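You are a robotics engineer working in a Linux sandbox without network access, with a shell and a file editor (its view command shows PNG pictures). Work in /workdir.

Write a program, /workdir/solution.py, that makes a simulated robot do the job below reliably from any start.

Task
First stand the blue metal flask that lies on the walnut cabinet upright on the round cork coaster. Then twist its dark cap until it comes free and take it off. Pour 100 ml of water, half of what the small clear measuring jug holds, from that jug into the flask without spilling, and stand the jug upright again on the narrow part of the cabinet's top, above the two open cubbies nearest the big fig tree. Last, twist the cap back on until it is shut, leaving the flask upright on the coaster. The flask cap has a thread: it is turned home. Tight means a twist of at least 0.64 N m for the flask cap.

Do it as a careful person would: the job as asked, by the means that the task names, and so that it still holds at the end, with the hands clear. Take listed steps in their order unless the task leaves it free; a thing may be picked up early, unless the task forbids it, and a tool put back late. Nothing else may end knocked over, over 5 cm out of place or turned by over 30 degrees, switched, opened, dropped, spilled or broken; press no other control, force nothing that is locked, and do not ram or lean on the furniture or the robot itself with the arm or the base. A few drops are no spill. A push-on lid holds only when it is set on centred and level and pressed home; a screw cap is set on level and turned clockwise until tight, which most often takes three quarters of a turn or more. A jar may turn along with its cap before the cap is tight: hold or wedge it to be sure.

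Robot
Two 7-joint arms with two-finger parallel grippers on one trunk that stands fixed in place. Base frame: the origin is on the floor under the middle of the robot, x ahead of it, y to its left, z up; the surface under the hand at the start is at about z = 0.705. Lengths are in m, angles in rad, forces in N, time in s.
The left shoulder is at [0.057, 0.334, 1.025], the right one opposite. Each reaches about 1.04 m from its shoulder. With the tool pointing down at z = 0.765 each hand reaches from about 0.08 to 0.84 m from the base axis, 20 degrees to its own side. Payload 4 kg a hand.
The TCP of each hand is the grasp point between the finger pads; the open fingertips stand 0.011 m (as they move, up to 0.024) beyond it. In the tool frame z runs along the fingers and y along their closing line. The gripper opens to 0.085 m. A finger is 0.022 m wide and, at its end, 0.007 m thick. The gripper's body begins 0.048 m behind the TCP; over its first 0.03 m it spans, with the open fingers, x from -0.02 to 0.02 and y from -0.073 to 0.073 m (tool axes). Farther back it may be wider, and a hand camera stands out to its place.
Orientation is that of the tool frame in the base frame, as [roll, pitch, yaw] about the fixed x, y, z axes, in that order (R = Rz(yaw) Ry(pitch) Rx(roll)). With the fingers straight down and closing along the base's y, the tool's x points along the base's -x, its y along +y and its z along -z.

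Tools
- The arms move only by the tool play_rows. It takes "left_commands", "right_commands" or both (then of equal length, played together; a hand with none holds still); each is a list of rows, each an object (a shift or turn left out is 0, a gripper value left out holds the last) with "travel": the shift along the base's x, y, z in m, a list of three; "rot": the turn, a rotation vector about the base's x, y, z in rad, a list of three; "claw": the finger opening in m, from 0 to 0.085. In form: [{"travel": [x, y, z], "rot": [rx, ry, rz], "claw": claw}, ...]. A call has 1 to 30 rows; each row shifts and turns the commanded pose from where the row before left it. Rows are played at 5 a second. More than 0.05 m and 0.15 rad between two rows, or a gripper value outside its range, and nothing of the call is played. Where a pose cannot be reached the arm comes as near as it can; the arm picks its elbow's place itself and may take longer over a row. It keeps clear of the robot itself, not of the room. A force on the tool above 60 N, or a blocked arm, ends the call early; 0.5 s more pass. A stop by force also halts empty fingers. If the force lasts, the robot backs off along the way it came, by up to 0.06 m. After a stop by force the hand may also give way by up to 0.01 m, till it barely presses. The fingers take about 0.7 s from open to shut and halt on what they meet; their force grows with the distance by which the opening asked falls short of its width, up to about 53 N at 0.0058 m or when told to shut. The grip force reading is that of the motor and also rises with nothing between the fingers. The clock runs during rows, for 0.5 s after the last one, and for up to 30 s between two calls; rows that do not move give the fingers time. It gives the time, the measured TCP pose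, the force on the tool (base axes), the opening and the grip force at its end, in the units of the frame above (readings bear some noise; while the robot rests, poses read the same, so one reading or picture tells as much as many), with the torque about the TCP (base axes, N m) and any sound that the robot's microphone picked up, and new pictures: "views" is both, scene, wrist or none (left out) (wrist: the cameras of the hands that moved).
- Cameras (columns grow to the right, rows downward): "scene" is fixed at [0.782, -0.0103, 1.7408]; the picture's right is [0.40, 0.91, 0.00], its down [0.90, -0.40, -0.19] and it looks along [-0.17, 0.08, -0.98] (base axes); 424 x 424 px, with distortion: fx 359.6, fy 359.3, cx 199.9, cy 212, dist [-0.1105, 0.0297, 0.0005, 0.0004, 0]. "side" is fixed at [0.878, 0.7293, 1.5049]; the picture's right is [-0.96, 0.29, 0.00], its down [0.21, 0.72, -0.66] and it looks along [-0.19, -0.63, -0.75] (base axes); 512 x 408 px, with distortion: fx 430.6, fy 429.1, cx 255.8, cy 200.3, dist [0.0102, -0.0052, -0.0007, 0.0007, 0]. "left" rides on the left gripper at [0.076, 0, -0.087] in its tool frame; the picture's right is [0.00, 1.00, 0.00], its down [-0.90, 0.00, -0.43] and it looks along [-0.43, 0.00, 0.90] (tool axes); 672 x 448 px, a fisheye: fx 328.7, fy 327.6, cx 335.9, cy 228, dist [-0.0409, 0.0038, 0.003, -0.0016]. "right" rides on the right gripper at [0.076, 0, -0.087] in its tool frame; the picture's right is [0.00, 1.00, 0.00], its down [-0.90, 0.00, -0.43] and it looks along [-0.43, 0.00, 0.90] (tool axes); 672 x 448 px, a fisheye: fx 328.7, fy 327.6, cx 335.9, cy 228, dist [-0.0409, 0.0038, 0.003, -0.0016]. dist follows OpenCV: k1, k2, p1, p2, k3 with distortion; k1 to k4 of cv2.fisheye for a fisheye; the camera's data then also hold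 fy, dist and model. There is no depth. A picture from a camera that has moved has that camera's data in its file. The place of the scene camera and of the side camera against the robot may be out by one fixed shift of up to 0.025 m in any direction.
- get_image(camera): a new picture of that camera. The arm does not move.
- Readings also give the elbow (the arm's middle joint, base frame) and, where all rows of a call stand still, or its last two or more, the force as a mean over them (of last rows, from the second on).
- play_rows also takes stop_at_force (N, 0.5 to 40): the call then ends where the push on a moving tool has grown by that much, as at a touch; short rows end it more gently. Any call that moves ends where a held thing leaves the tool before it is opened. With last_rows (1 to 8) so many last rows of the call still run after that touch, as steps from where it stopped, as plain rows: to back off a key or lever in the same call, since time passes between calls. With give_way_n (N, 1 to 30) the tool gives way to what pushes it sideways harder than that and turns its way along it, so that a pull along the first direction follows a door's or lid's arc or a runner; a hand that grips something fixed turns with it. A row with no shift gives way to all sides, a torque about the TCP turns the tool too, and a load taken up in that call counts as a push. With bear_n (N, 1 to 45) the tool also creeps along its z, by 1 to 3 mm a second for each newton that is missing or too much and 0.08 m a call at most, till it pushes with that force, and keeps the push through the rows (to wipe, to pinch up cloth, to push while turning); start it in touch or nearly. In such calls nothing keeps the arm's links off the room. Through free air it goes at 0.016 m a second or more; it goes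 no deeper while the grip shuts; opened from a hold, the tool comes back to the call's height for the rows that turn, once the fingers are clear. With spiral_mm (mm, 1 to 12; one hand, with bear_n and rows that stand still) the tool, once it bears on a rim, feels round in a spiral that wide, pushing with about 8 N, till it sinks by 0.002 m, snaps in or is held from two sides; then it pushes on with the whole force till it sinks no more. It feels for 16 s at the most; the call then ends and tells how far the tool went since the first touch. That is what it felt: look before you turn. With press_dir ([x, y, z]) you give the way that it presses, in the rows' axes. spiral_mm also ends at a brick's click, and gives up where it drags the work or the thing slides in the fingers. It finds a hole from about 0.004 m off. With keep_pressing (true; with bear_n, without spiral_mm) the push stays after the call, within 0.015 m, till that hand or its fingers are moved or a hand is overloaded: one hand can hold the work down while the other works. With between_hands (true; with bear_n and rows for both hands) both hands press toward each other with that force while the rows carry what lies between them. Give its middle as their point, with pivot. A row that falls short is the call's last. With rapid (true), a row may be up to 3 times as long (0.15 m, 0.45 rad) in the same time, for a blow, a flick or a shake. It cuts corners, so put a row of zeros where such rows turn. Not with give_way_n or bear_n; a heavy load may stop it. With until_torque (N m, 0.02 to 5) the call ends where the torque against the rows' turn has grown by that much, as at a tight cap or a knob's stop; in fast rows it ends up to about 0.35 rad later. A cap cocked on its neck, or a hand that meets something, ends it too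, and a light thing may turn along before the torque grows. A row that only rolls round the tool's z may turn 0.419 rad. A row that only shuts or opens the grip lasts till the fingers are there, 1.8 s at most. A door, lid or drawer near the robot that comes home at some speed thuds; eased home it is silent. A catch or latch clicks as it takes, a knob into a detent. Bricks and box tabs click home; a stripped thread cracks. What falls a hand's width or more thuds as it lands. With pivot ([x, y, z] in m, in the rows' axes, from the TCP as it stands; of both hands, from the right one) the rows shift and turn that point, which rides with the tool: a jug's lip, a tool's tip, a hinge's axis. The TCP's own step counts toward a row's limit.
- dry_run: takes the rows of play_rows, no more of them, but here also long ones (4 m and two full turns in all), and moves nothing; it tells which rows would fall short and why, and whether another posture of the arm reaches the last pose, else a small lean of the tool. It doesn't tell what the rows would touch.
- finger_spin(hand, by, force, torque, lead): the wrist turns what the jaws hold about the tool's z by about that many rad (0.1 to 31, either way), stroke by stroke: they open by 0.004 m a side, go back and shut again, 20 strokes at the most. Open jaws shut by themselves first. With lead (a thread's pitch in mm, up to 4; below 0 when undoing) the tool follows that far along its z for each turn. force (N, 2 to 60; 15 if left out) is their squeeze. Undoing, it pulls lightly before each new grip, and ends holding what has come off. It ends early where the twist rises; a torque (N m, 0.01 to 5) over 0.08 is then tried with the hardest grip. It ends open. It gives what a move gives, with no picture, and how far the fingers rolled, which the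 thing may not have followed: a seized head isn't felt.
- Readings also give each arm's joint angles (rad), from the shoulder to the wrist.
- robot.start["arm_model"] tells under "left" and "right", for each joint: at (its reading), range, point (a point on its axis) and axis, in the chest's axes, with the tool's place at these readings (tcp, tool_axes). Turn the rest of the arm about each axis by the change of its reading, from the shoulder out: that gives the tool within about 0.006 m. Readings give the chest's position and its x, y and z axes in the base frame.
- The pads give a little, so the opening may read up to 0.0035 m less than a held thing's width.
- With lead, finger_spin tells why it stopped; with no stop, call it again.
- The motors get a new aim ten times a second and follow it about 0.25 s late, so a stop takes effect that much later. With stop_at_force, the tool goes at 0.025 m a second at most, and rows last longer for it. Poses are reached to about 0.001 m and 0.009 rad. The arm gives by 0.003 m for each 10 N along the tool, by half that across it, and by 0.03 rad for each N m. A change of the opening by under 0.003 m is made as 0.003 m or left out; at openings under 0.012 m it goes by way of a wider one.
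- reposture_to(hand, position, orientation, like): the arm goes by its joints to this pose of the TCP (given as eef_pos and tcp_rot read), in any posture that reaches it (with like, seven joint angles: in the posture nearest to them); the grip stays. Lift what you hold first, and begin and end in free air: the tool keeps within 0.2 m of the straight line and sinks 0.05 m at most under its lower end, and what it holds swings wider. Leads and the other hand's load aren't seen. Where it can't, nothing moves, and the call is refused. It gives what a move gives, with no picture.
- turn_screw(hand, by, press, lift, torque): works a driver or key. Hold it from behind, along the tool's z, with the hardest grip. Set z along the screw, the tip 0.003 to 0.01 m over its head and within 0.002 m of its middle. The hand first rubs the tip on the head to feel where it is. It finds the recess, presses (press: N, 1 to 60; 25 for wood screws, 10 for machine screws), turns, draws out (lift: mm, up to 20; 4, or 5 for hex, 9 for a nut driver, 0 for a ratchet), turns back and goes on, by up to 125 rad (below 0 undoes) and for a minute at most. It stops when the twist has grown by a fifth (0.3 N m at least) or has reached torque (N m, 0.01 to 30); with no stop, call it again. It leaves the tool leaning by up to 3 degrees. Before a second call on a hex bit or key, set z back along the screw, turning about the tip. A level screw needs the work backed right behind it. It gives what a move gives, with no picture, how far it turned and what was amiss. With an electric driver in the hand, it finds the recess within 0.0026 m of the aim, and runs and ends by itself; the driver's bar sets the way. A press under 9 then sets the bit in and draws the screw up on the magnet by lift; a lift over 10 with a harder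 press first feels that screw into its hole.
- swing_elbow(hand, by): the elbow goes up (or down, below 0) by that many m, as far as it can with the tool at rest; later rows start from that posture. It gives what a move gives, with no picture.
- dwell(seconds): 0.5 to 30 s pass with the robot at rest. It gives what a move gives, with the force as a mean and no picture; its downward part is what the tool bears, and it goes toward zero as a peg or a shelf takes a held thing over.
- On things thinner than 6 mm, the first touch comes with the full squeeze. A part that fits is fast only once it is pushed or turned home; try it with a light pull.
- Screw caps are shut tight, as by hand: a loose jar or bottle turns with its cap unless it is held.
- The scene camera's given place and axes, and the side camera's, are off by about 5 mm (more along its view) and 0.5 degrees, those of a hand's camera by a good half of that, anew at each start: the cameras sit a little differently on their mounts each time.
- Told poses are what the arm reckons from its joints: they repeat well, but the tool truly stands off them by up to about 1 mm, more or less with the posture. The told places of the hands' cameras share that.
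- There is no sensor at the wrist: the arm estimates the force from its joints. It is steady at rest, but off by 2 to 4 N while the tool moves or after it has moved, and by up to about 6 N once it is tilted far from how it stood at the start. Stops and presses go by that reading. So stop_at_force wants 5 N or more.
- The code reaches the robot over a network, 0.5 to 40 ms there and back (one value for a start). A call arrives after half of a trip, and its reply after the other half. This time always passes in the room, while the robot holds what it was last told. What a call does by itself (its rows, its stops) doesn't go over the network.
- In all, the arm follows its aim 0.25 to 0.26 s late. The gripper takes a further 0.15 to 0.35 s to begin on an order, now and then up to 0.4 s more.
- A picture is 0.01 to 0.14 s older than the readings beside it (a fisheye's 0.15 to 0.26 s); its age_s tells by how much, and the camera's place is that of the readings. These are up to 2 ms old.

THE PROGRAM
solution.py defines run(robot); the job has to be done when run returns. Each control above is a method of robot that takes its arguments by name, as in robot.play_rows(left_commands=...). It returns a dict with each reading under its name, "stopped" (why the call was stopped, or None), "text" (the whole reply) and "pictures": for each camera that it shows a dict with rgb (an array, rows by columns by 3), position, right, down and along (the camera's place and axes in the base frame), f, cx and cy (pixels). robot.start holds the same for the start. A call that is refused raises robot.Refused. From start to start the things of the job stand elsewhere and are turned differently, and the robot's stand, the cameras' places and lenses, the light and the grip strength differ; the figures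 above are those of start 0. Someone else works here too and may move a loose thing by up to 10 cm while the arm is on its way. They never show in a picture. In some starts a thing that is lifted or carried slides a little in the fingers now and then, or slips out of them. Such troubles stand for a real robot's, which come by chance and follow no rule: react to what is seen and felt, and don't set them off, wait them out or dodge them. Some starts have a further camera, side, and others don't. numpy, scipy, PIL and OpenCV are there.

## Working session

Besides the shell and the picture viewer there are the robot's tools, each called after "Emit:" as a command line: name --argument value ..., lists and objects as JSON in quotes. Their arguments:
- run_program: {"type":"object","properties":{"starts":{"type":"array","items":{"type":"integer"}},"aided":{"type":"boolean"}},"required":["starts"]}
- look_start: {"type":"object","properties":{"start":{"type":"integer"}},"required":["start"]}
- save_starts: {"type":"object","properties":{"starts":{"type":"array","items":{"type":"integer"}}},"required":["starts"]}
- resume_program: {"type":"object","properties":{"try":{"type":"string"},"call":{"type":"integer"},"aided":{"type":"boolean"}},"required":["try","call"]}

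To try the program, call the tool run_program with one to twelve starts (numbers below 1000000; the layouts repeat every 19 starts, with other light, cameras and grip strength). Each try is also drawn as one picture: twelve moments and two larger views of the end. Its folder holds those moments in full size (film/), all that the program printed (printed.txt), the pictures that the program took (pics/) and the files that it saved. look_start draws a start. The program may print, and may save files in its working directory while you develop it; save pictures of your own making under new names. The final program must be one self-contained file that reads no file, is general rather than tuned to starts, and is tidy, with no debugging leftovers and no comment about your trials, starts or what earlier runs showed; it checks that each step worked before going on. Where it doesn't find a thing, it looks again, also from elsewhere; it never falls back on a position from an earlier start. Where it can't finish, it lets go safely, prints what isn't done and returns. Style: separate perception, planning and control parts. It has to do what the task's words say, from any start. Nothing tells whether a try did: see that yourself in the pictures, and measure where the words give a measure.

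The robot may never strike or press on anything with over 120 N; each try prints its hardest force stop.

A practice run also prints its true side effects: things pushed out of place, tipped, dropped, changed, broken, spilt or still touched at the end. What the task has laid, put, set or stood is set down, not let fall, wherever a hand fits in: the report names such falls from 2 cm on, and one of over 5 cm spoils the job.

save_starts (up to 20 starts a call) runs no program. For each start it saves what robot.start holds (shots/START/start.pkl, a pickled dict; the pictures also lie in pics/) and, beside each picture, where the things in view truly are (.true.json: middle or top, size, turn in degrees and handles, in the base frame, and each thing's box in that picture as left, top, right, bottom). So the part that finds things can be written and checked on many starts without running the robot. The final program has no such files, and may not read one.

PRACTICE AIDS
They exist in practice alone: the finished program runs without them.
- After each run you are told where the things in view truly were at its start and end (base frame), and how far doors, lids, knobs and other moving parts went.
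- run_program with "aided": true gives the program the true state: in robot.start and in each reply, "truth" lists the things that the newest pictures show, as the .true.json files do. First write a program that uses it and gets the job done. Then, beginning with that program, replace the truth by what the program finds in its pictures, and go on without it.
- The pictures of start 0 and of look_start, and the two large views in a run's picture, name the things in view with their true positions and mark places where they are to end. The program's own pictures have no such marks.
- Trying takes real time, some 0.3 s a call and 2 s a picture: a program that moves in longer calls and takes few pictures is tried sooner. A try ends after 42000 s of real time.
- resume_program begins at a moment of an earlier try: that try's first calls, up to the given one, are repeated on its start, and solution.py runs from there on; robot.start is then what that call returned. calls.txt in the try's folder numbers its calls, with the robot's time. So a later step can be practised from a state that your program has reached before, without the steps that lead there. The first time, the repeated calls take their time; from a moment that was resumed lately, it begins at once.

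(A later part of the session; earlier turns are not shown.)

```bash
cd /workdir && cat src/00_head* src/10_geometry* src/20_views*
```

```text
"""Stand the flask on the coaster, open it, pour 100 ml from the jug into it, put the jug away, shut the flask.

Parts: measures and geometry, perception, planning, control, and the job itself.
"""
import contextlib
import copy
import itertools

import cv2
import numpy as np
from scipy import ndimage
from scipy.optimize import brentq
from scipy.spatial.transform import Rotation

# ----------------------------------------------------------------------------------------------
# Measures of the things (m) and geometry
# ----------------------------------------------------------------------------------------------

HANDS = ("left", "right")
UP = np.array([0.0, 0.0, 1.0])
TOP_Z = 0.705
FULL_OPEN = 0.085

COASTER_R, COASTER_H = 0.050, 0.006
FLASK_R, FLASK_H = 0.033, 0.2215
SHOULDER_H, MOUTH_H, NECK_R, BORE_R = 0.1795, 0.2022, 0.0272, 0.0233
CAP_H = 0.041

# Jug frame: origin in the middle of its foot, x toward the spout, z up.
JUG_H, JUG_FLOOR, JUG_FOOT_R, JUG_RIM_R = 0.145, 0.0038, 0.0497, 0.0583
JUG_FLARE = (JUG_RIM_R - JUG_FOOT_R) / JUG_H
JUG_LIP = np.array([0.072, 0.0, JUG_H])
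SPILL_X, HANDLE_X, HANDLE_SLANT = 0.0564, -0.095, 0.036

rad = np.radians

# The hand's camera in the tool frame.
CAMERA_AT, CAMERA_DIP = np.array([0.0763, 0.0, -0.0866]), rad(25.5)
CAMERA_ALONG = np.array([-np.sin(CAMERA_DIP), 0.0, np.cos(CAMERA_DIP)])
CAMERA_MOUNT = np.vstack([np.column_stack([(0, 1, 0), np.cross(CAMERA_ALONG, (0, 1, 0)), CAMERA_ALONG, CAMERA_AT]), (0, 0, 0, 1)])


def other(hand):
    return HANDS[1 - HANDS.index(hand)]


def unit(v):
    return np.asarray(v, float) / np.linalg.norm(v, axis=-1, keepdims=True)


def level(yaw):
    """Horizontal unit vector with this bearing."""
    return np.array([np.cos(yaw), np.sin(yaw), 0.0])


def bearing(v):
    return float(np.arctan2(v[1], v[0]))


def wrap(angle):
    return (angle + np.pi) % (2 * np.pi) - np.pi


def turn(x=0.0, y=0.0, z=0.0):
    return Rotation.from_rotvec([x, y, z]).as_matrix()


def pose(p=(0.0, 0.0, 0.0), R=np.eye(3)):
    T = np.eye(4)
    T[:3, :3], T[:3, 3] = R, p
    return T


def inverse(T):
    return pose(-T[:3, :3].T @ T[:3, 3], T[:3, :3].T)


def apply(T, points):
    """Points (n, 3) or one point under one pose or a stack of poses."""
    points = np.asarray(points, float)
    moved = points @ np.swapaxes(T[..., :3, :3], -1, -2)
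    return moved + (T[..., :3, 3] if points.ndim == 1 else T[..., None, :3, 3])


def shifted(T, shift):
    return pose(T[:3, 3] + shift, T[:3, :3])


def backed(T, distance):
    """A tool pose drawn back along its fingers."""
    return shifted(T, -distance * T[:3, 2])


def facing(yaw, pitch, roll=0.0):
    """Tool axes with the fingers at this bearing and dip; without roll the camera is on top."""
    return turn(z=yaw) @ turn(y=pitch) @ np.array([[0.0, 0, 1], [0, -1, 0], [1, 0, 0]]) @ turn(z=roll)


def rotation_between(A, B):
    return Rotation.from_matrix(B[:3, :3] @ A[:3, :3].T).as_rotvec()


def gap(A, B):
    """Distance and angle between two poses."""
    return np.linalg.norm(B[:3, 3] - A[:3, 3]), np.linalg.norm(rotation_between(A, B))


def differs(A, B, distance, angle):
    return max(np.divide(gap(A, B), (distance, angle))) > 1


def between(A, B, parts):
    parts = np.asarray(parts, float)[:, None]
    out = np.tile(np.eye(4), (len(parts), 1, 1))
    out[:, :3, :3] = Rotation.from_rotvec(parts * rotation_between(A, B)).as_matrix() @ A[:3, :3]
    out[:, :3, 3] = A[:3, 3] + parts * (B[:3, 3] - A[:3, 3])
    return out


def densify(keys, step, swing):
    """Poses through the keys, the first included, no further apart than step and swing."""
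    out = [keys[0][None]]
    for A, B in zip(keys, keys[1:]):
        distance, angle = gap(A, B)
        n = max(1, int(np.ceil(max(distance / step, angle / swing))))
        out.append(between(A, B, np.arange(1, n + 1) / n))
    return np.concatenate(out)


def sweep(A, B, long_way=False):
    """Keys from A to B on which the fingers swing the short way while the tool rolls about them."""
    axis = np.cross(A[:3, 2], B[:3, 2])
    swing = axis / max(np.linalg.norm(axis), 1e-9) * np.arctan2(np.linalg.norm(axis), A[:3, 2] @ B[:3, 2])
    roll = bearing((turn(*swing) @ A[:3, :3]).T @ B[:3, 0])
    roll -= long_way * np.copysign(2 * np.pi, roll)
    return [pose(A[:3, 3] + f * (B[:3, 3] - A[:3, 3]), turn(*f * swing) @ A[:3, :3] @ turn(z=f * roll))
            for f in np.linspace(0, 1, 7)]


def standing(foot, yaw=0.0):
    return pose(foot, turn(z=yaw))


def at_height(T, z):
    return shifted(T, (z - T[2, 3]) * UP)


def lean(T):
    return float(np.arccos(np.clip(T[2, 2], -1, 1)))


def lies(T):
    return lean(T) > rad(45)


def ring(radius, z, angles):
    angles = np.asarray(angles, float)
    return np.stack([radius * np.cos(angles), radius * np.sin(angles), z + 0 * angles], -1)


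def around(n):
    return np.arange(n) * 2 * np.pi / n


def fractions(n):
    return (np.arange(n) + 0.5) / n


def span(a, b):
    """Distance between two points as seen from above."""
    return np.linalg.norm((a - b)[..., :2], axis=-1)


def jug_radius(z):
    return JUG_FOOT_R + JUG_FLARE * z


def inner_radius(z):
    return jug_radius(z) - 0.0019


def volume_to(height):
    """Water (ml) in the upright jug when it stands this high."""
    low, high = inner_radius(JUG_FLOOR), inner_radius(height)
    return 1e6 * np.pi * (height - JUG_FLOOR) * (low ** 2 + low * high + high ** 2) / 3


def volume_kept(tilt):
    """The most water (ml) that the jug keeps at this tilt: what lies below the level of its spout."""
    z = JUG_FLOOR + (JUG_H - JUG_FLOOR) * fractions(200)
    shore = np.clip((SPILL_X - (JUG_H - z) / np.tan(tilt)) / inner_radius(z), -1, 1)
    sections = inner_radius(z) ** 2 * (np.arccos(shore) - shore * np.sqrt(1 - shore ** 2))
    return 1e6 * sections.mean() * (JUG_H - JUG_FLOOR)


class Cabinet:
    """The L-shaped top: origin in the middle of its narrow part, back toward the wall, left along the wall."""

    HALF_DEPTH, HALF_LENGTH, WING_DEPTH, WING_USED = 0.188, 0.331, 0.79, 0.52

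    def __init__(self, origin, back):
        self.origin, self.back, self.left = origin, back, np.cross(UP, back)
        plant, cloth = self.point(-0.03, -0.88), self.point(0.01, -0.60)
        # Posts to keep off: the corner with the plant, the cloth before it, and the robot's own trunk.
        self.clutter = np.array([(*plant[:2], 0.23, TOP_Z + 0.5), (*cloth[:2], 0.11, TOP_Z + 0.055), (0.0, 0.0, 0.15, 2.0)])

    @property
    def frame(self):
        return standing(self.origin, bearing(self.back))

    def point(self, back, left):
        return self.origin + np.multiply.outer(back, self.back) + np.multiply.outer(left, self.left)

    def margin(self, points, narrow_only=False):
        """How far points lie inside the outline of the top's part that is in use."""
        u, v = (points - self.origin) @ self.back, (points - self.origin) @ self.left
        end = self.HALF_LENGTH + (0 if narrow_only else self.WING_USED)
        strip = np.minimum(self.HALF_DEPTH - np.abs(u), np.minimum(self.HALF_LENGTH - v, v + end))
        if narrow_only:
            return strip
        wing = np.min([self.HALF_DEPTH - u, u - self.HALF_DEPTH + self.WING_DEPTH, -self.HALF_LENGTH - v, v + end], 0)
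        return np.maximum(strip, wing)

    def spots(self, margin, narrow_only=False, step=0.05):
        grid = self.point(*np.meshgrid(np.arange(-0.6, 0.2, step), np.arange(-0.85, 0.35, step))).reshape(-1, 3)
        return grid[self.margin(grid, narrow_only) >= margin]


class World:
    """Where the things are. A thing that is in a hand, or left out of a plan, is None."""

    def __init__(self, cabinet):
        self.cabinet = cabinet
        self.coaster = self.flask = self.cap = self.jug = None
        self.capped = True

    @property
    def seat(self):
        """The middle of the coaster's upper face."""
        return self.coaster[:3, 3]

    def but(self, **changes):
        changed = copy.copy(self)
        changed.__dict__.update(changes)
        return changed
# ----------------------------------------------------------------------------------------------
# Perception: pictures, and fitting the outline of a known shape to them
# ----------------------------------------------------------------------------------------------

class View:
    """A picture, the pose of its camera, and balls that may hide things from it."""

    def __init__(self, picture, place, blocks=np.zeros((0, 4)), shrink=1):
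        self.place, self.blocks = place, blocks[np.linalg.norm(blocks[:, :3] - place[:3, 3], axis=1) > blocks[:, 3] + 0.01]
        self.focal, self.centre = np.array([[picture["f"], picture["fy"]], [picture["cx"], picture["cy"]]]) / shrink
        self.dist, self.fisheye = picture["dist"], picture["model"] == "fisheye"
        self.rgb = cv2.GaussianBlur(np.asarray(picture["rgb"], np.float32), (0, 0), 0.8 * shrink)[::shrink, ::shrink].copy()

    def project(self, points):
        x, y, z = np.moveaxis((points - self.place[:3, 3]) @ self.place[:3, :3], -1, 0)
        k = self.dist
        if self.fisheye:
            r = np.hypot(x, y) + 1e-12
            angle = np.minimum(np.arctan2(r, z), 1.5)
            scale = angle * np.polyval([*k[::-1], 1], angle ** 2) / r
            u, v = x * scale, y * scale
        else:
            a, b = np.clip([x, y] / np.maximum(z, 1e-6), -1.2, 1.2)
            r2 = a * a + b * b
            scale = np.polyval([k[4], k[1], k[0], 1], r2) + 2 * (k[2] * b + k[3] * a)
            u, v = a * scale + k[3] * r2, b * scale + k[2] * r2
        return np.stack([u, v], -1) * self.focal + self.centre

    def colours(self, pixels):
        flat = np.asarray(pixels, np.float32).reshape(-1, 2)
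        rows = np.resize(flat, (len(flat) // 512 + 1, 512, 2))
        found = cv2.remap(self.rgb, rows, None, cv2.INTER_LINEAR, borderMode=cv2.BORDER_REPLICATE)
        return found.reshape(-1, 3)[:len(flat)].reshape(*pixels.shape[:-1], 3)

    def shows(self, points):
        """Whether points lie within the picture with nothing before them."""
        pixels = self.project(points)
        shown = ((pixels > 3) & (pixels < np.array(self.rgb.shape[1::-1]) - 4)).all(-1)
        if self.fisheye:
            shown &= np.linalg.norm(pixels - self.centre, axis=-1) < 1.02 * self.focal[0]
        rays, centres = points - self.place[:3, 3], self.blocks[:, :3] - self.place[:3, 3]
        along = unit(rays) @ centres.T
        before = (along > 0) & (along < np.linalg.norm(rays, axis=-1)[..., None])
        return shown & ~(before & ((centres ** 2).sum(1) - along ** 2 < self.blocks[:, 3] ** 2)).any(-1)


class Edge:
    """Points of an edge with its direction and its outer side there, and the change of colour that marks it."""

    def __init__(self, cue, points, along, out, visible=True):
        self.cue, self.visible = cue, visible
        self.points, self.along, self.out = np.broadcast_arrays(points, along, out)


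class Outline:
    """The edges of a shape as one view shows them, for a stack of poses."""

    def __init__(self, view, shape, poses):
        self.view, turned = view, np.swapaxes(poses[:, :3, :3], 1, 2)
        edges = list(shape((turned @ (view.place[:3, 3] - poses[:, :3, 3])[..., None])[..., 0]))
        counts = [edge.points.shape[-2] for edge in edges]
        self.cues = [(edge.cue, slice(end - n, end)) for edge, n, end in zip(edges, counts, np.cumsum(counts))]
        points, along, out = (np.concatenate([getattr(edge, name) @ turned for edge in edges], 1)
                              for name in ("points", "along", "out"))
        points += poses[:, None, :3, 3]
        self.pixels = view.project(points)
        along, out = (view.project(points + 1e-3 * unit(d)) - self.pixels for d in (along, out))
        normals = unit(along[..., ::-1] * [1, -1] + 1e-9)
        self.normals = np.where((normals * out).sum(-1, keepdims=True) < 0, -normals, normals)
        visible = [np.broadcast_to(edge.visible, (len(poses), n)) for edge, n in zip(edges, counts)]
        self.shown = view.shows(points) & np.concatenate(visible, 1)

    def responses(self, offsets, width, poses=slice(None)):
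        """How much the picture looks like each point's edge, at these offsets (px) across it."""
        inside, outside = (self.view.colours(self.pixels[poses, :, None] + self.normals[poses, :, None] * (offsets + d)[:, None])
                           for d in (-width, width))
        return np.concatenate([cue(inside[:, part], outside[:, part]) for cue, part in self.cues], 1)


class Fit:
    """Seeks the parameters under which a shape's edges lie on those of the pictures.

    model maps a stack of parameters to the shape and its poses; spreads tell how far each may be off.
    """

    WIDTH, STEP = 1.5, 0.5

    def __init__(self, views, model, spreads, searches=(1.0, 0.3)):
        self.views, self.model, self.spreads = views, model, np.array(spreads, float)
        self.x, self.random = np.zeros(len(spreads)), np.random.default_rng(0)
        for scale in searches:
            self.search(scale)
        for _ in range(3):
            self.polish()
        self.values = self.x * self.spreads
        self.pose = model(self.values[None])[1][0]

    def measure(self, scale):
        """Offsets across the edges, the responses there, and how the parameters move each point across its edge."""
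        shape, poses = self.model((self.x + np.vstack([0 * self.x, 0.02 * np.eye(len(self.x))])) * self.spreads)
        outlines = [Outline(view, shape, poses) for view in self.views]
        slopes = np.concatenate([(((o.pixels[1:] - o.pixels[0]) * o.normals[0]).sum(-1).T / 0.02)[o.shown[0]] for o in outlines])
        reach = int(np.clip(2.5 * scale * np.linalg.norm(slopes, axis=1).max(initial=0), 3, 90))
        offsets = np.arange(-reach, reach + self.STEP, self.STEP)
        responses = [o.responses(offsets, self.WIDTH, slice(1))[0, o.shown[0]] for o in outlines]
        return offsets, np.concatenate(responses), slopes

    def search(self, scale):
        """Tries many changes of the parameters on ever sharper responses, and keeps the best."""
        offsets, responses, slopes = self.measure(scale)
        seeds, rows = np.zeros((1, len(self.x))), np.arange(len(slopes))
        if not len(rows):
            return
        for spread in scale * np.array([1, 0.4, 0.16, 0.06]):
            blur = 0.25 * spread * np.median(np.linalg.norm(slopes, axis=1)) / self.STEP
            wide = ndimage.maximum_filter1d(np.tanh(responses), int(2 * blur) | 1, axis=1)
            wide = ndimage.gaussian_filter1d(wide, max(blur, 1.0), axis=1, mode="constant")
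            tries = np.vstack([seeds, np.resize(seeds, (1500, len(self.x))) + spread * self.random.normal(size=(1500, len(self.x)))])
            columns = np.clip(np.rint((tries @ slopes.T - offsets[0]) / self.STEP).astype(int), 0, len(offsets) - 1)
            scores = wide[rows, columns].mean(1) - 0.004 * ((self.x + tries) ** 2).sum(1)
            seeds = tries[np.argsort(-scores)[:25]]
        self.x = self.x + seeds[0]

    def polish(self):
        """Least squares on the edges found close by; also rates the fit."""
        offsets, responses, slopes = self.measure(0.0)
        step = np.zeros(len(self.x))
        for _ in range(4):
            near = responses * np.exp(-0.5 * ((offsets - (slopes @ step)[:, None]) / 2.0) ** 2)
            strength = near.max(1, initial=0)
            peak = np.maximum(responses - 0.6 * strength[:, None], 0) * (np.abs(offsets - offsets[near.argmax(1), None]) < 1.6)
            found = peak @ offsets / (peak.sum(1) + 1e-9)
            support = np.tanh(strength) / (1 + ((found - slopes @ step) / 1.2) ** 4)
            weights = support ** 2 / 1.5 ** 2
            normal = slopes.T @ (weights[:, None] * slopes) + np.eye(len(step))
            step = np.linalg.solve(normal, slopes.T @ (weights * found) - self.x)
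        self.x = self.x + step
        self.count, self.score, self.evidence = len(support), support.sum() / (len(support) + 10), (support - 0.3).sum()
        self.errors = np.sqrt(np.diag(np.linalg.inv(normal))) * self.spreads


def nudged(T, values, centre=None):
    """A stack of poses: T shifted and turned by each row of six values, along and about the axes of centre."""
    centre = T if centre is None else centre
    moves = np.tile(np.eye(4), (len(values), 1, 1))
    moves[:, :3, 3], moves[:, :3, :3] = values[:, :3], Rotation.from_rotvec(values[:, 3:6]).as_matrix()
    return centre @ moves @ inverse(centre) @ T


def rise(inside, outside):
    """Step of each colour across an edge, against the brightness about it."""
    return (inside - outside) / (ndimage.uniform_filter1d((inside + outside).mean(-1, keepdims=True), 25, axis=-2) / 2 + 10)


def contrast(inside, outside):
    return np.linalg.norm(rise(inside, outside), axis=-1) / 0.4
```

```bash
cd /workdir && cat src/22_shapes* src/25_eyes*
```

```text
# ----------------------------------------------------------------------------------------------
# Perception: colours, and the edges that each thing shows to eyes (n, 3) in its own frame
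# ----------------------------------------------------------------------------------------------

def shares(rgb):
    """Each colour's share of the brightness: red, green, blue."""
    return np.moveaxis((rgb + 3) / (rgb.sum(-1, keepdims=True) + 9), -1, 0)


def is_blue(rgb):
    red, green, blue = shares(rgb)
    return (blue - red > 0.10) & (blue > green)


def is_warm(rgb):
    red, green, blue = shares(rgb)
    return (red - blue > 0.025) & (red > green - 0.01)


def is_cork(rgb):
    red, _, blue = shares(rgb)
    return is_warm(rgb) & (red - blue > 0.08)


def is_dark(rgb):
    return ~is_cork(rgb) & (rgb.max(-1) < 80)


def is_pale(rgb):
    return np.ptp(shares(rgb), axis=0) < 0.10


def bluer(inside, outside):
    return contrast(inside, outside) * np.clip(0.2 + (shares(inside)[2] - shares(outside)[2]) / 0.05, 0, 1)


def warmer(inside, outside):
    (r0, _, b0), (r1, _, b1) = shares(inside), shares(outside)
    return contrast(inside, outside) * np.clip((r0 - b0 - r1 + b1) / 0.05, 0, 1)


def brighter(inside, outside):
    return np.maximum(rise(inside, outside).mean(-1), 0) / 0.3


def darker(inside, outside):
    return np.maximum(-rise(inside, outside).min(-1), 0) / 0.3


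def cork(inside, outside):
    return np.maximum(rise(inside, outside)[..., 0], 0) / 0.4 * is_warm(inside)


def hazier(inside, outside):
    """Clear plastic and water lift the weakest colour of what lies behind them."""
    weakest = (rgb.min(-1, keepdims=True) for rgb in (inside, outside))
    return np.maximum(rise(*weakest)[..., 0], 0) / 0.12


def clearer(inside, outside):
    return hazier(outside, inside)


def straight(cue, corners, spacing, across):
    """Edges from corner to corner; their outer side lies to the right when seen against across."""
    corners = np.array(corners, float)
    for a, b in zip(corners, corners[1:]):
        n = max(3, int(np.linalg.norm(b - a) / spacing))
        yield Edge(cue, a + np.outer(fractions(n), b - a), b - a, np.cross(b - a, across))


class Cone:
    """An upright round body as seen from eyes: its two flanks, and the near and far arcs of its cross sections."""

    def __init__(self, eyes, foot_radius, flare=0.0):
        self.radius, self.flare = foot_radius, flare
        self.toward, self.away, self.height = np.arctan2(eyes[:, 1:2], eyes[:, :1]), np.hypot(eyes[:, :1], eyes[:, 1:2]), eyes[:, 2:]
        self.grazing = (foot_radius + flare * self.height) / self.away

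    def flanks(self, cue, low, high, n):
        z = low + (high - low) * fractions(n)
        for side in (1, -1):
            out = ring(1, 0, self.toward + side * np.arccos(np.clip(self.grazing, -1, 1)) + 0 * z)
            yield Edge(cue, (self.radius + self.flare * z)[:, None] * out + z[:, None] * UP, UP + self.flare * out, out,
                       np.abs(self.grazing) < 0.95)

    def arc(self, cue, z, n, far=False, end=0, radius=None, visible=True):
        """With end = 1 or -1 the arc bounds the body above or below; else its outer side is away from the axis."""
        angles = self.toward + around(n)
        out = ring(1, 0, angles)
        return Edge(cue, ring(radius or self.radius + self.flare * z, z, angles), np.cross(UP, out),
                    end * UP + 0.05 * out if end else out, visible & ((np.cos(around(n)) < self.grazing) == far))


# One half of the open gripper as its camera sees it, in mm in the tool frame.
FINGER_LINES = [[(10.9, 0.6, -50.2), (11.2, 7.8, -48.5), (11.2, 14.9, -48.5)],
                [(17.0, 21.1, -58.3), (16.4, 30.1, -47.7)], [(-10.8, 42.6, -23.4), (-10.4, 42.6, 10.9)],
                [(-11.2, 42.7, 10.9), (6.0, 42.1, 10.8)], [(10.1, 42.6, 9.5), (10.1, 49.7, 10.2)],
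                [(7.2, 56.0, 0.3), (7.2, 56.1, -21.7)], [(7.0, 62.9, -31.2), (7.4, 68.6, -32.9)],
                [(11.9, 74.2, -40.5), (11.8, 71.6, -61.3)], [(11.5, 43.8, 7.6), (11.6, 43.8, -24.4)]]


def finger_edges(eyes):
    for line, side in itertools.product(FINGER_LINES, (1, -1)):
        yield from straight(contrast, np.array(line) * [1e-3, side * 1e-3, 1e-3], 0.002, (side, 0, 0))


def cabinet_edges(eyes):
    """In the frame whose x points to the wall and whose y runs left along it."""
    d, l = Cabinet.HALF_DEPTH, Cabinet.HALF_LENGTH
    for edge in straight(warmer, [(d, -l - 0.2, 0), (d, l, 0), (-d, l, 0), (-d, -l, 0), (-d - 0.3, -l, 0)], 0.012, UP):
        edge.visible = (eyes - edge.points[0]) @ unit(edge.out[0])[:, None] < 0.01
        yield edge


def coaster_edges(eyes):
    """The origin is the middle of its upper face."""
    cone = Cone(eyes, COASTER_R - 0.0003)
    yield cone.arc(cork, 0.0, 72, far=True)
    yield cone.arc(cork, -0.0014, 72)


def cap_edges(eyes, base=0.0):
    cone, top = Cone(eyes, FLASK_R - 0.0006), base + CAP_H - 0.0003
    above = cone.height > top + 0.08 * cone.away
    yield from cone.flanks(bluer, base + 0.003, top - 0.003, 6)
    yield cone.arc(darker, top, 48, far=True, end=1, visible=above)
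    yield cone.arc(darker, top - 0.0023, 48, visible=above)
    yield cone.arc(contrast, top, 24, end=1, visible=~above)
    if not base:
        yield cone.arc(bluer, 0.0, 32, end=-1)


def flask_edges(eyes, capped, on_side):
    """On its side it shows the bright ring round its foot, which tells its ends apart."""
    cone = Cone(eyes, FLASK_R - 0.0003)
    if on_side:
        yield cone.arc(brighter, 0.0, 48, end=-1, radius=FLASK_R - 0.002)
    yield from cone.flanks(bluer, 0.012, SHOULDER_H - 0.003, 24)
    yield cone.arc(bluer, 0.0093, 32, end=-1, visible=cone.height > 0)
    yield cone.arc(darker, 0.0093, 32, end=-1, visible=cone.height <= 0)
    if capped:
        yield from cap_edges(eyes, FLASK_H - CAP_H)
    else:
        above = cone.height > MOUTH_H + 0.03
        yield cone.arc(bluer, SHOULDER_H, 36, end=1)
        yield cone.arc(brighter, MOUTH_H, 28, far=True, end=1, radius=NECK_R, visible=above)
        for far in (False, True):
            yield cone.arc(darker, MOUTH_H, 28, far, radius=BORE_R, visible=above)


def rim_edge():
    """The jug's rim: a circle drawn out to a rounded spout."""
    radius, spout, angles = JUG_RIM_R + 0.002, 0.012, np.linspace(0, 2 * np.pi, 721)
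    middle = JUG_LIP[0] + 0.001 - spout
    hull = np.where(middle * np.cos(angles)[:, None] + spout > radius,
                    ring(spout, JUG_H, angles) + [middle, 0, 0], ring(radius, JUG_H, angles))
    lengths = np.cumsum([0, *np.linalg.norm(np.diff(hull, axis=0), axis=1)])
    *points, outward = (np.interp(fractions(64) * lengths[-1], lengths, column) for column in (*hull.T, angles))
    return Edge(hazier, np.stack(points, -1), ring(1, 0, outward + np.pi / 2), ring(1, 0, outward))


def handle_edges(eyes):
    """The two sides of the jug's handle, a bent bar of oval section."""
    bend = np.linspace(0.2, np.pi / 2, 5)
    path = np.concatenate([np.linspace((-0.064, 0, 0.134), (-0.076, 0, 0.134), 3),
                           np.stack([-0.0785 - 0.0175 * np.sin(bend), 0 * bend, 0.1165 + 0.0175 * np.cos(bend)], 1),
                           np.linspace((-0.096, 0, 0.108), (-0.0934, 0, 0.036), 12)])
    along = unit(np.gradient(path, axis=0))
    half_axes = np.stack([0.004 * np.cross(along, [0, 1, 0]), 0 * along + [0, 0.0112, 0]])
    out = unit(np.cross(along, eyes[:, None] - path))
    offset = np.einsum("enk,knj->enj", unit(np.einsum("enj,knj->enk", out, half_axes)), half_axes)
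    return [Edge(hazier, path + side * offset, along, side * out) for side in (1, -1)]


def jug_edges(eyes, water, up):
    """water: the height of its surface on the jug's axis; up: the vertical in the jug's frame."""
    wall = Cone(eyes, JUG_FOOT_R, JUG_FLARE)
    yield rim_edge()
    yield from handle_edges(eyes)
    yield from wall.flanks(hazier, 0.01, JUG_H - 0.025, 14)
    yield wall.arc(hazier, JUG_FLOOR, 40, end=-1, radius=inner_radius(JUG_FLOOR), visible=wall.height > 0)
    in_sight = (up[:, 2:] > 0.95) & (wall.height > 0.06)
    for far, cue, visible in ((True, hazier, in_sight), (False, clearer, in_sight & (wall.height < 0.03 + 1.2 * wall.away))):
        edge = wall.arc(cue, water[:, None], 44, far, radius=inner_radius(water.mean()), visible=visible)
        edge.points = edge.points - (edge.points[..., :2] @ (up[:, :2] / np.maximum(up[:, 2:], 0.9))[..., None]) * UP
        yield edge
# ----------------------------------------------------------------------------------------------
# Perception: finding and following the things
# ----------------------------------------------------------------------------------------------

FIXED = 1e-6


def lying(middle, yaw):
    """A flask on its side with its cap toward this bearing."""
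    axis = level(yaw)
    return pose(middle - FLASK_H / 2 * axis, np.column_stack([-UP, np.cross(UP, axis), axis]))


def resting(foot, world):
    """An upright flask here, on the coaster or beside it."""
    raised = world.coaster is not None and span(foot, world.seat) < COASTER_R
    return at_height(pose(foot), TOP_Z + raised * COASTER_H)


def settled(thing, place, world):
    """A measured pose, brought to rest on the top."""
    if lies(place):
        return lying(at_height(place @ pose(FLASK_H / 2 * UP), TOP_Z + FLASK_R)[:3, 3], bearing(place[:3, 2]))
    if thing == "flask":
        return resting(apply(place, 0.1 * UP), world)
    return at_height(standing(place[:3, 3], (thing == "jug") * bearing(place[:3, 0])), TOP_Z + (thing == "coaster") * COASTER_H)


def rivals(thing, place):
    """Poses in which a thing shows nearly the same outline."""
    if thing == "jug":
        return [standing(place[:3, 3], yaw) for yaw in around(18)]
    return [lying(apply(place, (FLASK_H / 2 + 0.009) * UP), bearing(-place[:3, 2]))] if lies(place) else []


def rough_cabinet(view):
    """The pose of the top whose outline best matches the wood-coloured part of the view."""
    step, half = 0.01, 110
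    middle = view.place[:3, 3] + view.place[:3, 2] * (TOP_Z - view.place[2, 3]) / view.place[2, 2]
    points = middle + step * np.stack(np.meshgrid(np.arange(-half, half + 1), np.arange(-half, half + 1), 0), -1)[:, :, 0]
    wood = (view.shows(points) * (2 * is_warm(view.colours(view.project(points))) - 1)).astype(np.float32)
    back, left = np.meshgrid(np.arange(-0.45, 0.27, step), np.arange(-0.54, 0.41, step))
    flat = Cabinet(np.zeros(3), level(0))
    inside = flat.margin(flat.point(back, left))
    template = (np.sign(inside) * (np.abs(inside) < 0.08)).astype(np.float32)
    matches = []
    for yaw in range(0, 360, 3):
        turned = cv2.warpAffine(wood, cv2.getRotationMatrix2D((half, half), yaw, 1), wood.shape)
        _, score, _, (column, row) = cv2.minMaxLoc(cv2.matchTemplate(turned, template, cv2.TM_CCORR))
        shift = ((column - half) * step - back[0, 0], (row - half) * step - left[0, 0], 0)
        matches.append((score, standing(middle, rad(yaw)) @ pose(shift)))
    return max(matches, key=lambda match: match[0])[1]


class Eyes:
    """Calibrates the cameras, and finds the cabinet and the things in their pictures."""

    STEP, FAINT, ENOUGH, SURE = 0.01, 0.33, 0.46, 0.62

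    def __init__(self, robot, arms):
        self.robot, self.arms, self.water = robot, arms, 0.03
        self.pictures, self.taken_at = dict(robot.start["pictures"]), 0
        scene = self.pictures["scene"]
        self.scene = pose(scene["position"], Rotation.from_matrix(np.array([scene[k] for k in ("right", "down", "along")]).T).as_matrix())
        self.mounts = {hand: self.aligned(View(self.pictures[hand], CAMERA_MOUNT), finger_edges, np.eye(4), (0.002, 0.002, 0.0035), 0.004)
                       for hand in HANDS}

    @staticmethod
    def aligned(view, shape, place, shifts, turns):
        """The camera's true pose, from a shape whose place is known."""
        fit = Fit([view], lambda values: (shape, nudged(place, values, view.place)), (*shifts, turns, turns, turns))
        return place @ inverse(fit.pose) @ view.place if fit.score > 0.3 else view.place

    def calls(self):
        return sum(arm.calls for arm in self.arms.values())

    def views(self, cameras, world=None, thing=None):
        """Views for finding this thing; the pictures serve until an arm is told anything."""
        if self.taken_at != self.calls():
            self.arms[HANDS[0]].wait(0.5)
            self.pictures, self.taken_at = {}, self.calls()
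        for camera in cameras:
            if camera not in self.pictures:
                self.pictures[camera] = self.robot.get_image(camera=camera)["pictures"][camera]
        opaque = {arm: arm.grip for arm in self.arms.values() if arm.grip and arm.grip.thing not in (thing, "jug")}
        blocks = [arm_bodies(arm.chain, arm.q, arm.opening, opaque.get(arm)) for arm in self.arms.values()]
        blocks += [moved_balls(getattr(world, name), SHAPES[name]) for name in ("flask", "cap")
                   if world and name != thing and getattr(world, name) is not None]
        places = {"scene": self.scene, **{hand: arm.pose @ self.mounts[hand] for hand, arm in self.arms.items()}}
        close = [hand for hand, arm in self.arms.items() if arm.grip and arm.grip.thing == thing != "jug"]
        return [View(self.pictures[c], places[c], np.concatenate(blocks), 3 if c in close else 1) for c in cameras]

    def cabinet(self):
        """Finds the top, and with it corrects the place of the scene camera."""
        scene, *hands = self.views(["scene", *HANDS])
        place = rough_cabinet(scene)
        fit = Fit([scene], lambda values: (cabinet_edges, nudged(place, values)), (0.015, 0.015, 0.015, FIXED, FIXED, 0.03))
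        if fit.score < self.FAINT:
            return None
        place = at_height(fit.pose, TOP_Z)
        place = Fit(hands, lambda values: (cabinet_edges, nudged(place, values)), (0.015, 0.015, FIXED, FIXED, FIXED, 0.012)).pose
        self.scene = self.aligned(scene, cabinet_edges, place, (0.015, 0.015, 0.015), 0.006)
        return Cabinet(place[:3, 3], place[:3, 0])

    @staticmethod
    def shape(thing, world, water, poses):
        return {"coaster": coaster_edges, "cap": cap_edges,
                "flask": lambda eyes: flask_edges(eyes, world.capped, poses[:, 2, 2].min() < 0.7),
                "jug": lambda eyes: jug_edges(eyes, water, poses[:, 2, :3])}[thing]

    def fit(self, thing, world, views, place, spreads, centre=None):
        """The thing's pose near this place; for the jug, a seventh value moves the water in it."""
        def model(values):
            poses = nudged(place, values, centre)
            return self.shape(thing, world, self.water + values[:, 6], poses), poses
        return Fit(views, model, (*spreads, 0.007 if thing == "jug" else FIXED))

    def fit_on_top(self, thing, world, views, place):
        middle = apply(place, (0, 0, FLASK_H / 2)) if lies(place) else place[:3, 3]
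        yaw = 0.15 if thing == "jug" or lies(place) else FIXED
        return self.fit(thing, world, views, place, (0.007, 0.007, 0.0008, 0.002, 0.002, yaw), pose(middle))

    def hypotheses(self, thing, world, views, near):
        """Places on the top, anywhere or near a pose, at which the pictures show the thing's colour."""
        spots = world.cabinet.spots(0.03, step=self.STEP)
        if near is not None:
            spots = spots[span(spots, near[:3, 3]) < (0.25 if thing == "flask" else 0.14)]
        x, y, radius, _ = world.cabinet.clutter.T
        spots = spots[(np.hypot(spots[:, :1] - x, spots[:, 1:2] - y) > radius).all(1)]

        def coloured(test, *points):
            votes = [np.where(view.shows(p), 2 * test(view.colours(view.project(p))) - 1, 0) for view in views for p in points]
            return np.sum(votes, 0) > 0.5 * np.sum(np.abs(votes), 0)
        if thing != "flask":
            test, height = {"coaster": (is_cork, COASTER_H), "cap": (is_dark, CAP_H), "jug": (is_pale, self.water)}[thing]
            probes = (spots + offset for offset in ring(0.02, height, around(5)))
            return [pose(spot + (thing == "coaster") * COASTER_H * UP) for spot in spots[coloured(test, *probes)]]
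        places = [resting(spot, world) for spot in spots[coloured(is_blue, *(spots + z * UP for z in (0.08, 0.11, 0.14, 0.16)))]]
        middles = spots + FLASK_R * UP
        middles = middles[coloured(is_blue, middles)]
        for yaw in around(36):
            probes = (middles + offset * level(yaw) for offset in (-0.08, -0.05, 0.03, 0.06, 0.09))
            places += [lying(middle, yaw) for middle in middles[coloured(is_blue, *probes)]]
        return places

    def likeliest(self, thing, world, views, places, step):
        """The few of these places, which lie about a step apart, at which the pictures look most like the thing."""
        places, chosen = np.array(places), []
        total, count = np.zeros((2, len(places)))
        for view, first in itertools.product(views, range(0, len(places), 200)):
            part = places[first:first + 200]
            outline = Outline(view, self.shape(thing, world, np.full(len(part), self.water), part), part)
            width = 0.7 * step * view.focal[0] / np.median(np.linalg.norm(part[:, :3, 3] - view.place[:3, 3], axis=1))
            total[first:first + 200] += (np.tanh(outline.responses(np.zeros(1), max(width, 1.5))[..., 0]) * outline.shown).sum(1)
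            count[first:first + 200] += outline.shown.sum(1)
        for place in places[np.argsort(-total / (count + 20))]:
            if all(differs(place, earlier, 2.5 * step, 40 * step) for earlier in chosen):
                chosen.append(place)
            if len(chosen) == 6:
                break
        return chosen

    def locate(self, thing, world, camera, anywhere=False):
        """Where a thing stands or lies on the top, or None if this camera does not show it well enough."""
        views, known = self.views([camera], world, thing), getattr(world, thing)

        def merit(fit):
            unmoved = known is not None and not differs(fit.pose, known, 0.015, 0.2)
            return (fit.score + 0.1 * unmoved) * (fit.count >= 35)

        def best_fit(fits, places):
            return max([*fits, *(self.fit_on_top(thing, world, views, place) for place in places)], key=merit, default=None)
        fit = best_fit([], [] if known is None else [known])
        if not fit or merit(fit) < self.SURE:
            places = self.hypotheses(thing, world, views, None if anywhere else known)
            fit = best_fit([fit] if fit else [], self.likeliest(thing, world, views, places, self.STEP))
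            fit = fit and best_fit([fit], rivals(thing, fit.pose))
        self.last = fit
        if not fit or merit(fit) < self.ENOUGH:
            return None
        return settled(thing, self.fit_on_top(thing, world, views, settled(thing, fit.pose, world)).pose, world)

    def distance(self, camera, place):
        eye = self.scene if camera == "scene" else self.arms[camera].pose @ self.mounts[camera]
        return gap(eye, place)[0]

    def capped(self, world, cameras):
        """Whether the standing flask looks more as if its cap were on it than off."""
        def evidence(capped):
            views = (self.views([camera], world, "flask") for camera in cameras)
            return sum(self.fit_on_top("flask", world.but(capped=capped), view, world.flask).evidence for view in views)
        return evidence(True) > evidence(False)

    def gauge(self, world, camera):
        """The water (ml) in the standing jug, or None if its level does not show."""
        fit = self.fit_on_top("jug", world, self.views([camera], world, "jug"), world.jug)
        if fit.score < self.FAINT or fit.errors[6] > 0.0015:
            return None
        self.water += fit.values[6]
        return volume_to(self.water)

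    def track(self, thing, world, arm, cameras):
        """The pose of a held thing, which may have slid along the finger pads, or None.

        The cap is seen from above and shows little of its tilt, so it is taken to slide without turning.
        """
        views, swing = self.views(cameras, world, thing), 0.005 if thing == "cap" else 0.05
        closing = arm.pose[:3, 1]
        across = unit(np.cross(closing, arm.held[:3, 2]))
        pads = pose(arm.pose[:3, 3], np.column_stack([across, closing, np.cross(across, closing)]))
        steps = itertools.product(range(-4, 5), range(-6, 7), range(-8, 9))
        slides = np.array([(0.005 * x, 0, 0.005 * z, 0, swing * a, 0) for x, z, a in steps])
        places = [arm.held, *self.likeliest(thing, world, views, nudged(arm.held, slides, pads), 0.005)]
        spreads = (0.004, 0.001, 0.004, 0.003, swing, 0.03 if thing == "jug" else FIXED)
        fits = [self.fit(thing, world, views, place, spreads, pads) for place in places]
        self.last = fit = max(fits, key=lambda fit: fit.evidence + 4 * (fit is fits[0]))
        return fit.pose if fit.score > self.FAINT else None
```

```bash
cd /workdir && cat src/30_plan* 
```

```text
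# ----------------------------------------------------------------------------------------------
# Planning: kinematics, clearance and the choice of postures
# ----------------------------------------------------------------------------------------------

class Chain:
    """Kinematics of one arm, on stacks of postures."""

    SWIVELS = rad([0, -25, 25, -50, 50, -75, 75])
    EASY_NM, LIFTS_NM, BEARS_NM = 32.0, 34.3, 36.5

    def __init__(self, start, hand):
        model = start["arm_model"][hand]
        axes, origin = np.array(start["chest axes"], float).T, np.array(start["chest position"], float)
        self.at = np.array(model["at"])
        self.low, self.high = np.array(model["range"]).T
        self.points = np.array(model["point"]) @ axes.T + origin
        self.axes = unit(np.array(model["axis"]) @ axes.T)
        tool_axes = Rotation.from_matrix(axes @ np.array(model["tool_axes"]).T).as_matrix()
        self.tool = pose(axes @ np.array(model["tcp"]) + origin, tool_axes)
        self.cross = np.array([np.cross(np.eye(3), a) for a in self.axes])
        tool, points, straight = (x[0] for x in self.forward(np.zeros((1, 7))))
        self.straight_tool, self.signs = tool[:3, :3], np.sign(straight[::2, 2])
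        self.shoulder = np.array([*points[0, :2], points[1, 2]])
        self.inward = -np.sign(self.shoulder[1])
        self.upper, self.fore, self.wrist = np.diff([*points[1::2, 2], tool[2, 3]])

    def forward(self, q):
        """Tool poses, and a point on and the direction of each joint's axis."""
        angles, n = q - self.at, len(q)
        R, t = np.tile(np.eye(3), (n, 1, 1)), np.zeros((n, 3))
        points, axes = np.empty((n, 7, 3)), np.empty((n, 7, 3))
        for i, K in enumerate(self.cross):
            points[:, i], axes[:, i] = R @ self.points[i] + t, R @ self.axes[i]
            a = angles[:, i, None, None]
            R = R @ (np.eye(3) + np.sin(a) * K + (1 - np.cos(a)) * (K @ K))
            t = points[:, i] - R @ self.points[i]
        T = np.tile(np.eye(4), (n, 1, 1))
        T[:, :3, :3], T[:, :3, 3] = R, t
        return T @ self.tool, points, axes

    def solve(self, q, goals, rounds=3):
        """Least joint motion toward the goals, as the robot makes it; also the miss and the joints' places."""
        for k in range(rounds + 1):
            T, points, axes = self.forward(q)
            E = goals[..., :3, :3] @ np.swapaxes(T[:, :3, :3], 1, 2)
            spin = 0.5 * np.stack([E[:, 2, 1] - E[:, 1, 2], E[:, 0, 2] - E[:, 2, 0], E[:, 1, 0] - E[:, 0, 1]], 1)
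            error = np.concatenate([goals[..., :3, 3] - T[:, :3, 3], 0.3 * spin], 1)
            if k == rounds:
                return q, np.linalg.norm(error, axis=1) + (np.trace(E, axis1=1, axis2=2) < 1), points
            Jt = np.concatenate([np.cross(axes, T[:, None, :3, 3] - points), 0.3 * axes], 2)
            step = (Jt @ np.linalg.solve(np.swapaxes(Jt, 1, 2) @ Jt + 2e-5 * np.eye(6), error[..., None]))[..., 0]
            step *= np.minimum(1, 0.4 / np.maximum(np.abs(step).max(1, keepdims=True), 1e-9))
            q = np.clip(q + step, self.low, self.high)

    def stretch(self, T):
        """Distance from the shoulder to the wrist."""
        return np.linalg.norm(T[..., :3, 3] - self.wrist * T[..., :3, 2] - self.shoulder, axis=-1)

    def postures(self, T):
        """Postures that reach a pose: several places of the elbow, with either set of the wrist."""
        line = T[:3, 3] - self.wrist * T[:3, 2] - self.shoulder
        length = np.clip(np.linalg.norm(line), 0.15, self.upper + self.fore - 1e-3)
        line = unit(line)
        side = unit(np.cross(UP, line))
        along = (self.upper ** 2 - self.fore ** 2 + length ** 2) / (2 * length)
        found = []
        for swivel in self.SWIVELS:
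            out = np.cos(swivel) * np.cross(line, side) + np.sin(swivel) * side
            elbow = along * line + np.sqrt(self.upper ** 2 - along ** 2) * out
            a1, q2 = bearing(elbow), np.arccos(elbow[2] / self.upper)
            R = turn(z=a1) @ turn(y=q2)
            fore = R.T @ unit(length * line - elbow)
            a3, q4 = bearing(fore), np.arccos(np.clip(fore[2], -1, 1))
            M = (R @ turn(z=a3) @ turn(y=q4)).T @ T[:3, :3] @ self.straight_tool.T
            for flip in (1, -1):
                a5, a7 = bearing(flip * M[:2, 2]), np.arctan2(flip * M[2, 1], -flip * M[2, 0])
                q1, q3, q5, q7 = self.signs * [a1, a3, a5, a7]
                found.append([q1, q2, q3, q4, q5, flip * np.arccos(np.clip(M[2, 2], -1, 1)), q7])
        q, miss, _ = self.solve(np.clip(found, self.low, self.high), T, 5)
        return q[miss < 1e-3]

    def crossing(self, joints):
        """How far the elbow stands out toward the other arm."""
        side = unit(np.cross(UP, joints[:, 5] - self.shoulder))
        return self.inward * ((joints[:, 3] - self.shoulder) * side).sum(1) - 0.05

    def strain(self, q, joints, tools, load):
        """Torque (N m) of the arm's and the load's weight about the joint that lifts the upper arm."""
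        elbow, wrist, hand = (p - joints[:, 1] for p in (joints[:, 3], joints[:, 5], tools[..., :3, 3]))
        weighted = 19.42 * elbow + 30.29 * wrist + 3.45 * tools[..., :3, 2] + (load.weight if load else 0) * hand
        return (weighted * ring(1, 0, self.signs[0] * q[:, 0])).sum(1)

    def slack(self, q):
        """Angle left to the nearest joint stop."""
        return np.minimum(q - self.low, self.high - q).min(-1)


def balls(centres, radius):
    centres = np.atleast_2d(np.asarray(centres, float))
    return np.column_stack([centres, np.broadcast_to(radius, len(centres))])


def moved_balls(T, shape):
    return balls(apply(T, shape[:, :3]), shape[:, 3])


def hand_shape(opening):
    """Balls that cover the hand, in the tool frame."""
    y, out = opening / 2, 0.013 * (1 - (opening / FULL_OPEN) ** 2)
    paired = [(0, y + 0.004, out + 0.003, 0.012), (0, y + 0.010, out - 0.025, 0.016),
              (0, 0.7 * y + 0.027, -0.050, 0.019), (0, 0.3 * y + 0.035, -0.085, 0.019), (0.050, 0.024, -0.153, 0.029)]
    single = [(0, 0, -0.075, 0.026), (0, 0, -0.125, 0.040), (0, 0, -0.165, 0.040), (0, 0, -0.21, 0.040),
              (0, 0, -0.26, 0.042), (0.079, 0, -0.100, 0.023), (-0.042, 0, -0.105, 0.025)]
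    return np.array(single + [(x, s * y, z, r) for x, y, z, r in paired for s in (1, -1)])


def arm_balls(joints):
    """Centres and radii of balls along the upper arm and the forearm."""
    shoulder, elbow, wrist = (joints[..., i, None, :] for i in (1, 3, 5))
    f, g = np.linspace(0.2, 1, 6)[:, None], np.linspace(0.2, 1, 5)[:, None]
    centres = np.concatenate([shoulder + f * (elbow - shoulder), elbow + g * (wrist - elbow)], -2)
    return centres, np.array([0.055] * 5 + [0.068] + [0.05] * 4 + [0.06])


def arm_bodies(chain, postures, opening, load=None):
    """Balls that cover a whole arm with its hand and load, in one posture or in several."""
    tools, joints, _ = chain.forward(np.atleast_2d(postures))
    riding = hand_shape(opening) if load is None else np.concatenate([hand_shape(opening), load.balls])
    return np.concatenate([*(balls(*arm_balls(j)) for j in joints), *(moved_balls(T, riding) for T in tools)])


SHAPES = {
    "flask": balls([(0, 0, z) for z in np.linspace(0.02, FLASK_H - 0.02, 7)], 0.039),
    "cap": balls(np.concatenate([ring(0.02, z, around(6)) for z in (0.012, CAP_H - 0.012)]), 0.016),
    "jug": balls(np.concatenate([ring(jug_radius(z) - 0.010, z, around(12)) for z in np.linspace(0.011, 0.137, 6)]
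                                + [[(HANDLE_X, 0, z) for z in (0.04, 0.065, 0.09, 0.115)]]
                                + [[(-0.078, 0, 0.127), (0.060, 0, 0.136)]]), 0.012),
}
WEIGHTS = {"flask": 4.0, "cap": 0.4, "jug": 4.0}


def posts_of(world):
    """What stands or lies on the top, as upright posts: x, y, radius and the height of the upper end."""
    posts = list(world.cabinet.clutter)
    if world.flask is not None and lies(world.flask):
        posts += [(*apply(world.flask, (0, 0, z))[:2], 0.036, TOP_Z + 2 * FLASK_R) for z in np.linspace(0.02, 0.2, 7)]
    elif world.flask is not None:
        x, y, z = world.flask[:3, 3]
        posts += [(x, y, FLASK_R, z + (FLASK_H if world.capped else SHOULDER_H)), (x, y, NECK_R, z + MOUTH_H)]
    if world.cap is not None:
        posts += [(*world.cap[:2, 3], FLASK_R, TOP_Z + CAP_H)]
    if world.jug is not None:
        parts = [(0.0, JUG_RIM_R, JUG_H), (0.045, 0.027, JUG_H), (-0.07, 0.013, 0.137), (-0.089, 0.014, 0.137)]
        posts += [(*apply(world.jug, (x, 0, 0))[:2], r, TOP_Z + h) for x, r, h in parts]
    return np.array(posts)


class Room:
    """What a moving arm has to stay clear of: the wall, the top, the things on it and the other arm."""

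    def __init__(self, world, bodies=None):
        self.cabinet, self.posts, self.bodies = world.cabinet, posts_of(world), bodies
        self.wall = world.cabinet.HALF_DEPTH

    def clearance(self, centres, radii, above_top=True):
        """Least gap of each set of balls (..., n, 3)."""
        free = self.wall - (centres - self.cabinet.origin) @ self.cabinet.back
        if above_top:
            free = np.minimum(free, centres[..., 2] - TOP_Z + 0.008)
        x, y, radius, top = self.posts.T
        out, over = np.hypot(centres[..., :1] - x, centres[..., 1:2] - y) - radius, centres[..., 2:] - top
        free = np.minimum(free, np.where((out > 0) & (over > 0), np.hypot(out, over), np.maximum(out, over)).min(-1))
        if self.bodies is not None:
            c = self.bodies[:, :3]
            squares = (centres ** 2).sum(-1)[..., None] - 2 * centres @ c.T + (c ** 2).sum(-1)
            free = np.minimum(free, (np.sqrt(np.maximum(squares, 0)) - self.bodies[:, 3]).min(-1))
        return (free - radii).min(-1)

    def arm_clearance(self, joints):
        return self.clearance(*arm_balls(joints)) - 0.015


class Leg:
    """A stretch of tool poses, with the grip on what is carried along and the room they move in.

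    The hand and the load may have rooms of their own, which leave out what they are meant to come close to.
    An escape may begin closer to things than a route otherwise may, as long as it comes no closer.
    """

    least_bend = 0.0

    def __init__(self, keys, room, opening, load=None, hand_room=None, load_room=None, aloft=True, escape=False):
        self.keys, self.opening, self.load, self.aloft, self.escape = list(keys), opening, load, aloft, escape
        self.room, self.hand_room, self.load_room = room, hand_room or room, load_room or room

    def reversed(self):
        back = copy.copy(self)
        back.keys = self.keys[::-1]
        return back

    def tool_clearance(self, poses):
        parts = [(hand_shape(self.opening), self.hand_room, True)]
        parts += [(self.load.balls, self.load_room, self.aloft)] if self.load else []
        gaps = [room.clearance(apply(poses, shape[:, :3]), shape[:, 3], aloft) for shape, room, aloft in parts]
        return min(g.min() + self.escape * np.clip(0.013 - g[0], 0, 0.015) for g in gaps)


class Route:
    """Legs that one arm goes through without a change of posture, and how well it can."""

    MIN_GAP, GOOD_GAP, MIN_SLACK, GOOD_SLACK = 0.010, 0.04, 0.08, 0.3

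    def __init__(self, legs, cost=0.0, **details):
        self.legs, self.cost = legs, cost
        self.__dict__.update(details)
        self.postures = self.score = self.away = None

    @property
    def start(self):
        return self.legs[0].keys[0]

    def after(self, leg, **details):
        self.legs = [leg, *self.legs]
        self.__dict__.update(details)
        return self

    def reversed(self):
        back = copy.copy(self)
        back.legs, back.postures = [leg.reversed() for leg in self.legs[::-1]], self.postures[::-1]
        return back

    def rate(self, chain, starts=None, near=None):
        """Picks the best first posture, out of the given ones or of all; False if none gets through."""
        spare = chain.upper + chain.fore - max(chain.stretch(np.array(leg.keys)).max() for leg in self.legs)
        if spare < 0.003:
            return False
        tool_gap, paths = self.GOOD_GAP, []
        for leg in self.legs:
            paths.append(densify(leg.keys, 0.035, 0.16))
            tool_gap = min(tool_gap, leg.tool_clearance(paths[-1]))
            if tool_gap < self.MIN_GAP:
                return False
        q = chain.postures(self.start) if starts is None else np.atleast_2d(starts)
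        if not len(q):
            return False
        trace, gaps, fits = [q], [self.legs[0].room.arm_clearance(chain.forward(q)[1])], np.ones(len(q), bool)
        begun, crossing, worst = starts is not None, np.zeros(len(q)), np.zeros(len(q))
        for leg, path in zip(self.legs, paths):
            for T in path:
                q, miss, joints = chain.solve(q, T)
                strain, lifting = chain.strain(q, joints, T, leg.load), trace[-1][:, 1] - q[:, 1] > 0.005
                fits &= (miss < 1.5e-3) & (np.abs(q - trace[-1]).max(1) < 0.6) & (np.abs(q[:, 5]) >= leg.least_bend)
                fits &= strain < np.where(lifting, chain.LIFTS_NM, chain.BEARS_NM) + 0.4 * begun
                if not fits.any():
                    return False
                crossing, worst = np.maximum(crossing, chain.crossing(joints)), np.maximum(worst, strain)
                trace.append(q)
                gaps.append(leg.room.arm_clearance(joints))
        trace, gaps = np.array(trace), np.array(gaps)
        slacks, jumps, bend = chain.slack(trace), np.abs(np.diff(trace, axis=0)).max(2), np.abs(trace[..., 5]).min(0)
        fits &= gaps.min(0) > np.minimum(self.MIN_GAP, gaps[0] - 0.003 if begun else 1)
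        fits &= slacks.min(0) > np.minimum(self.MIN_SLACK, slacks[0] - 0.01 if begun else 1)
        if not fits.any():
            return False
        score = ((tool_gap + np.minimum(gaps.min(0), self.GOOD_GAP)) / self.GOOD_GAP + min(spare / 0.03, 1)
                 + np.minimum(slacks.min(0) / self.GOOD_SLACK, 1) - np.maximum(0.4 - bend, 0) - 3 * crossing
                 - 0.05 * (jumps + 5 * np.maximum(jumps - 0.3, 0)).sum(0) - 0.3 * np.maximum(worst - chain.EASY_NM, 0))
        away = np.zeros(len(q)) if near is None else 0.08 * np.abs(trace[0] - near).sum(1)
        k = np.argmax(np.where(fits, score - away, -np.inf))
        self.postures, self.score, self.away = trace[:, k], score[k] - self.cost, away[k]
        return True


def best_routes(chain, routes, starts=None, near=None, enough=6):
    """The first few routes that can be gone, best first; the routes come in order of preference."""
    good = list(itertools.islice((r for r in routes if r.rate(chain, starts, near)), enough))
    return sorted(good, key=lambda route: route.away - route.score)


def ranked(routes, count=6):
    """The first few of these rated routes, best first."""
    return sorted(itertools.islice(routes, count), key=lambda route: -route.score)


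def best(routes, count=6):
    return next(iter(ranked(routes, count)), None)
```

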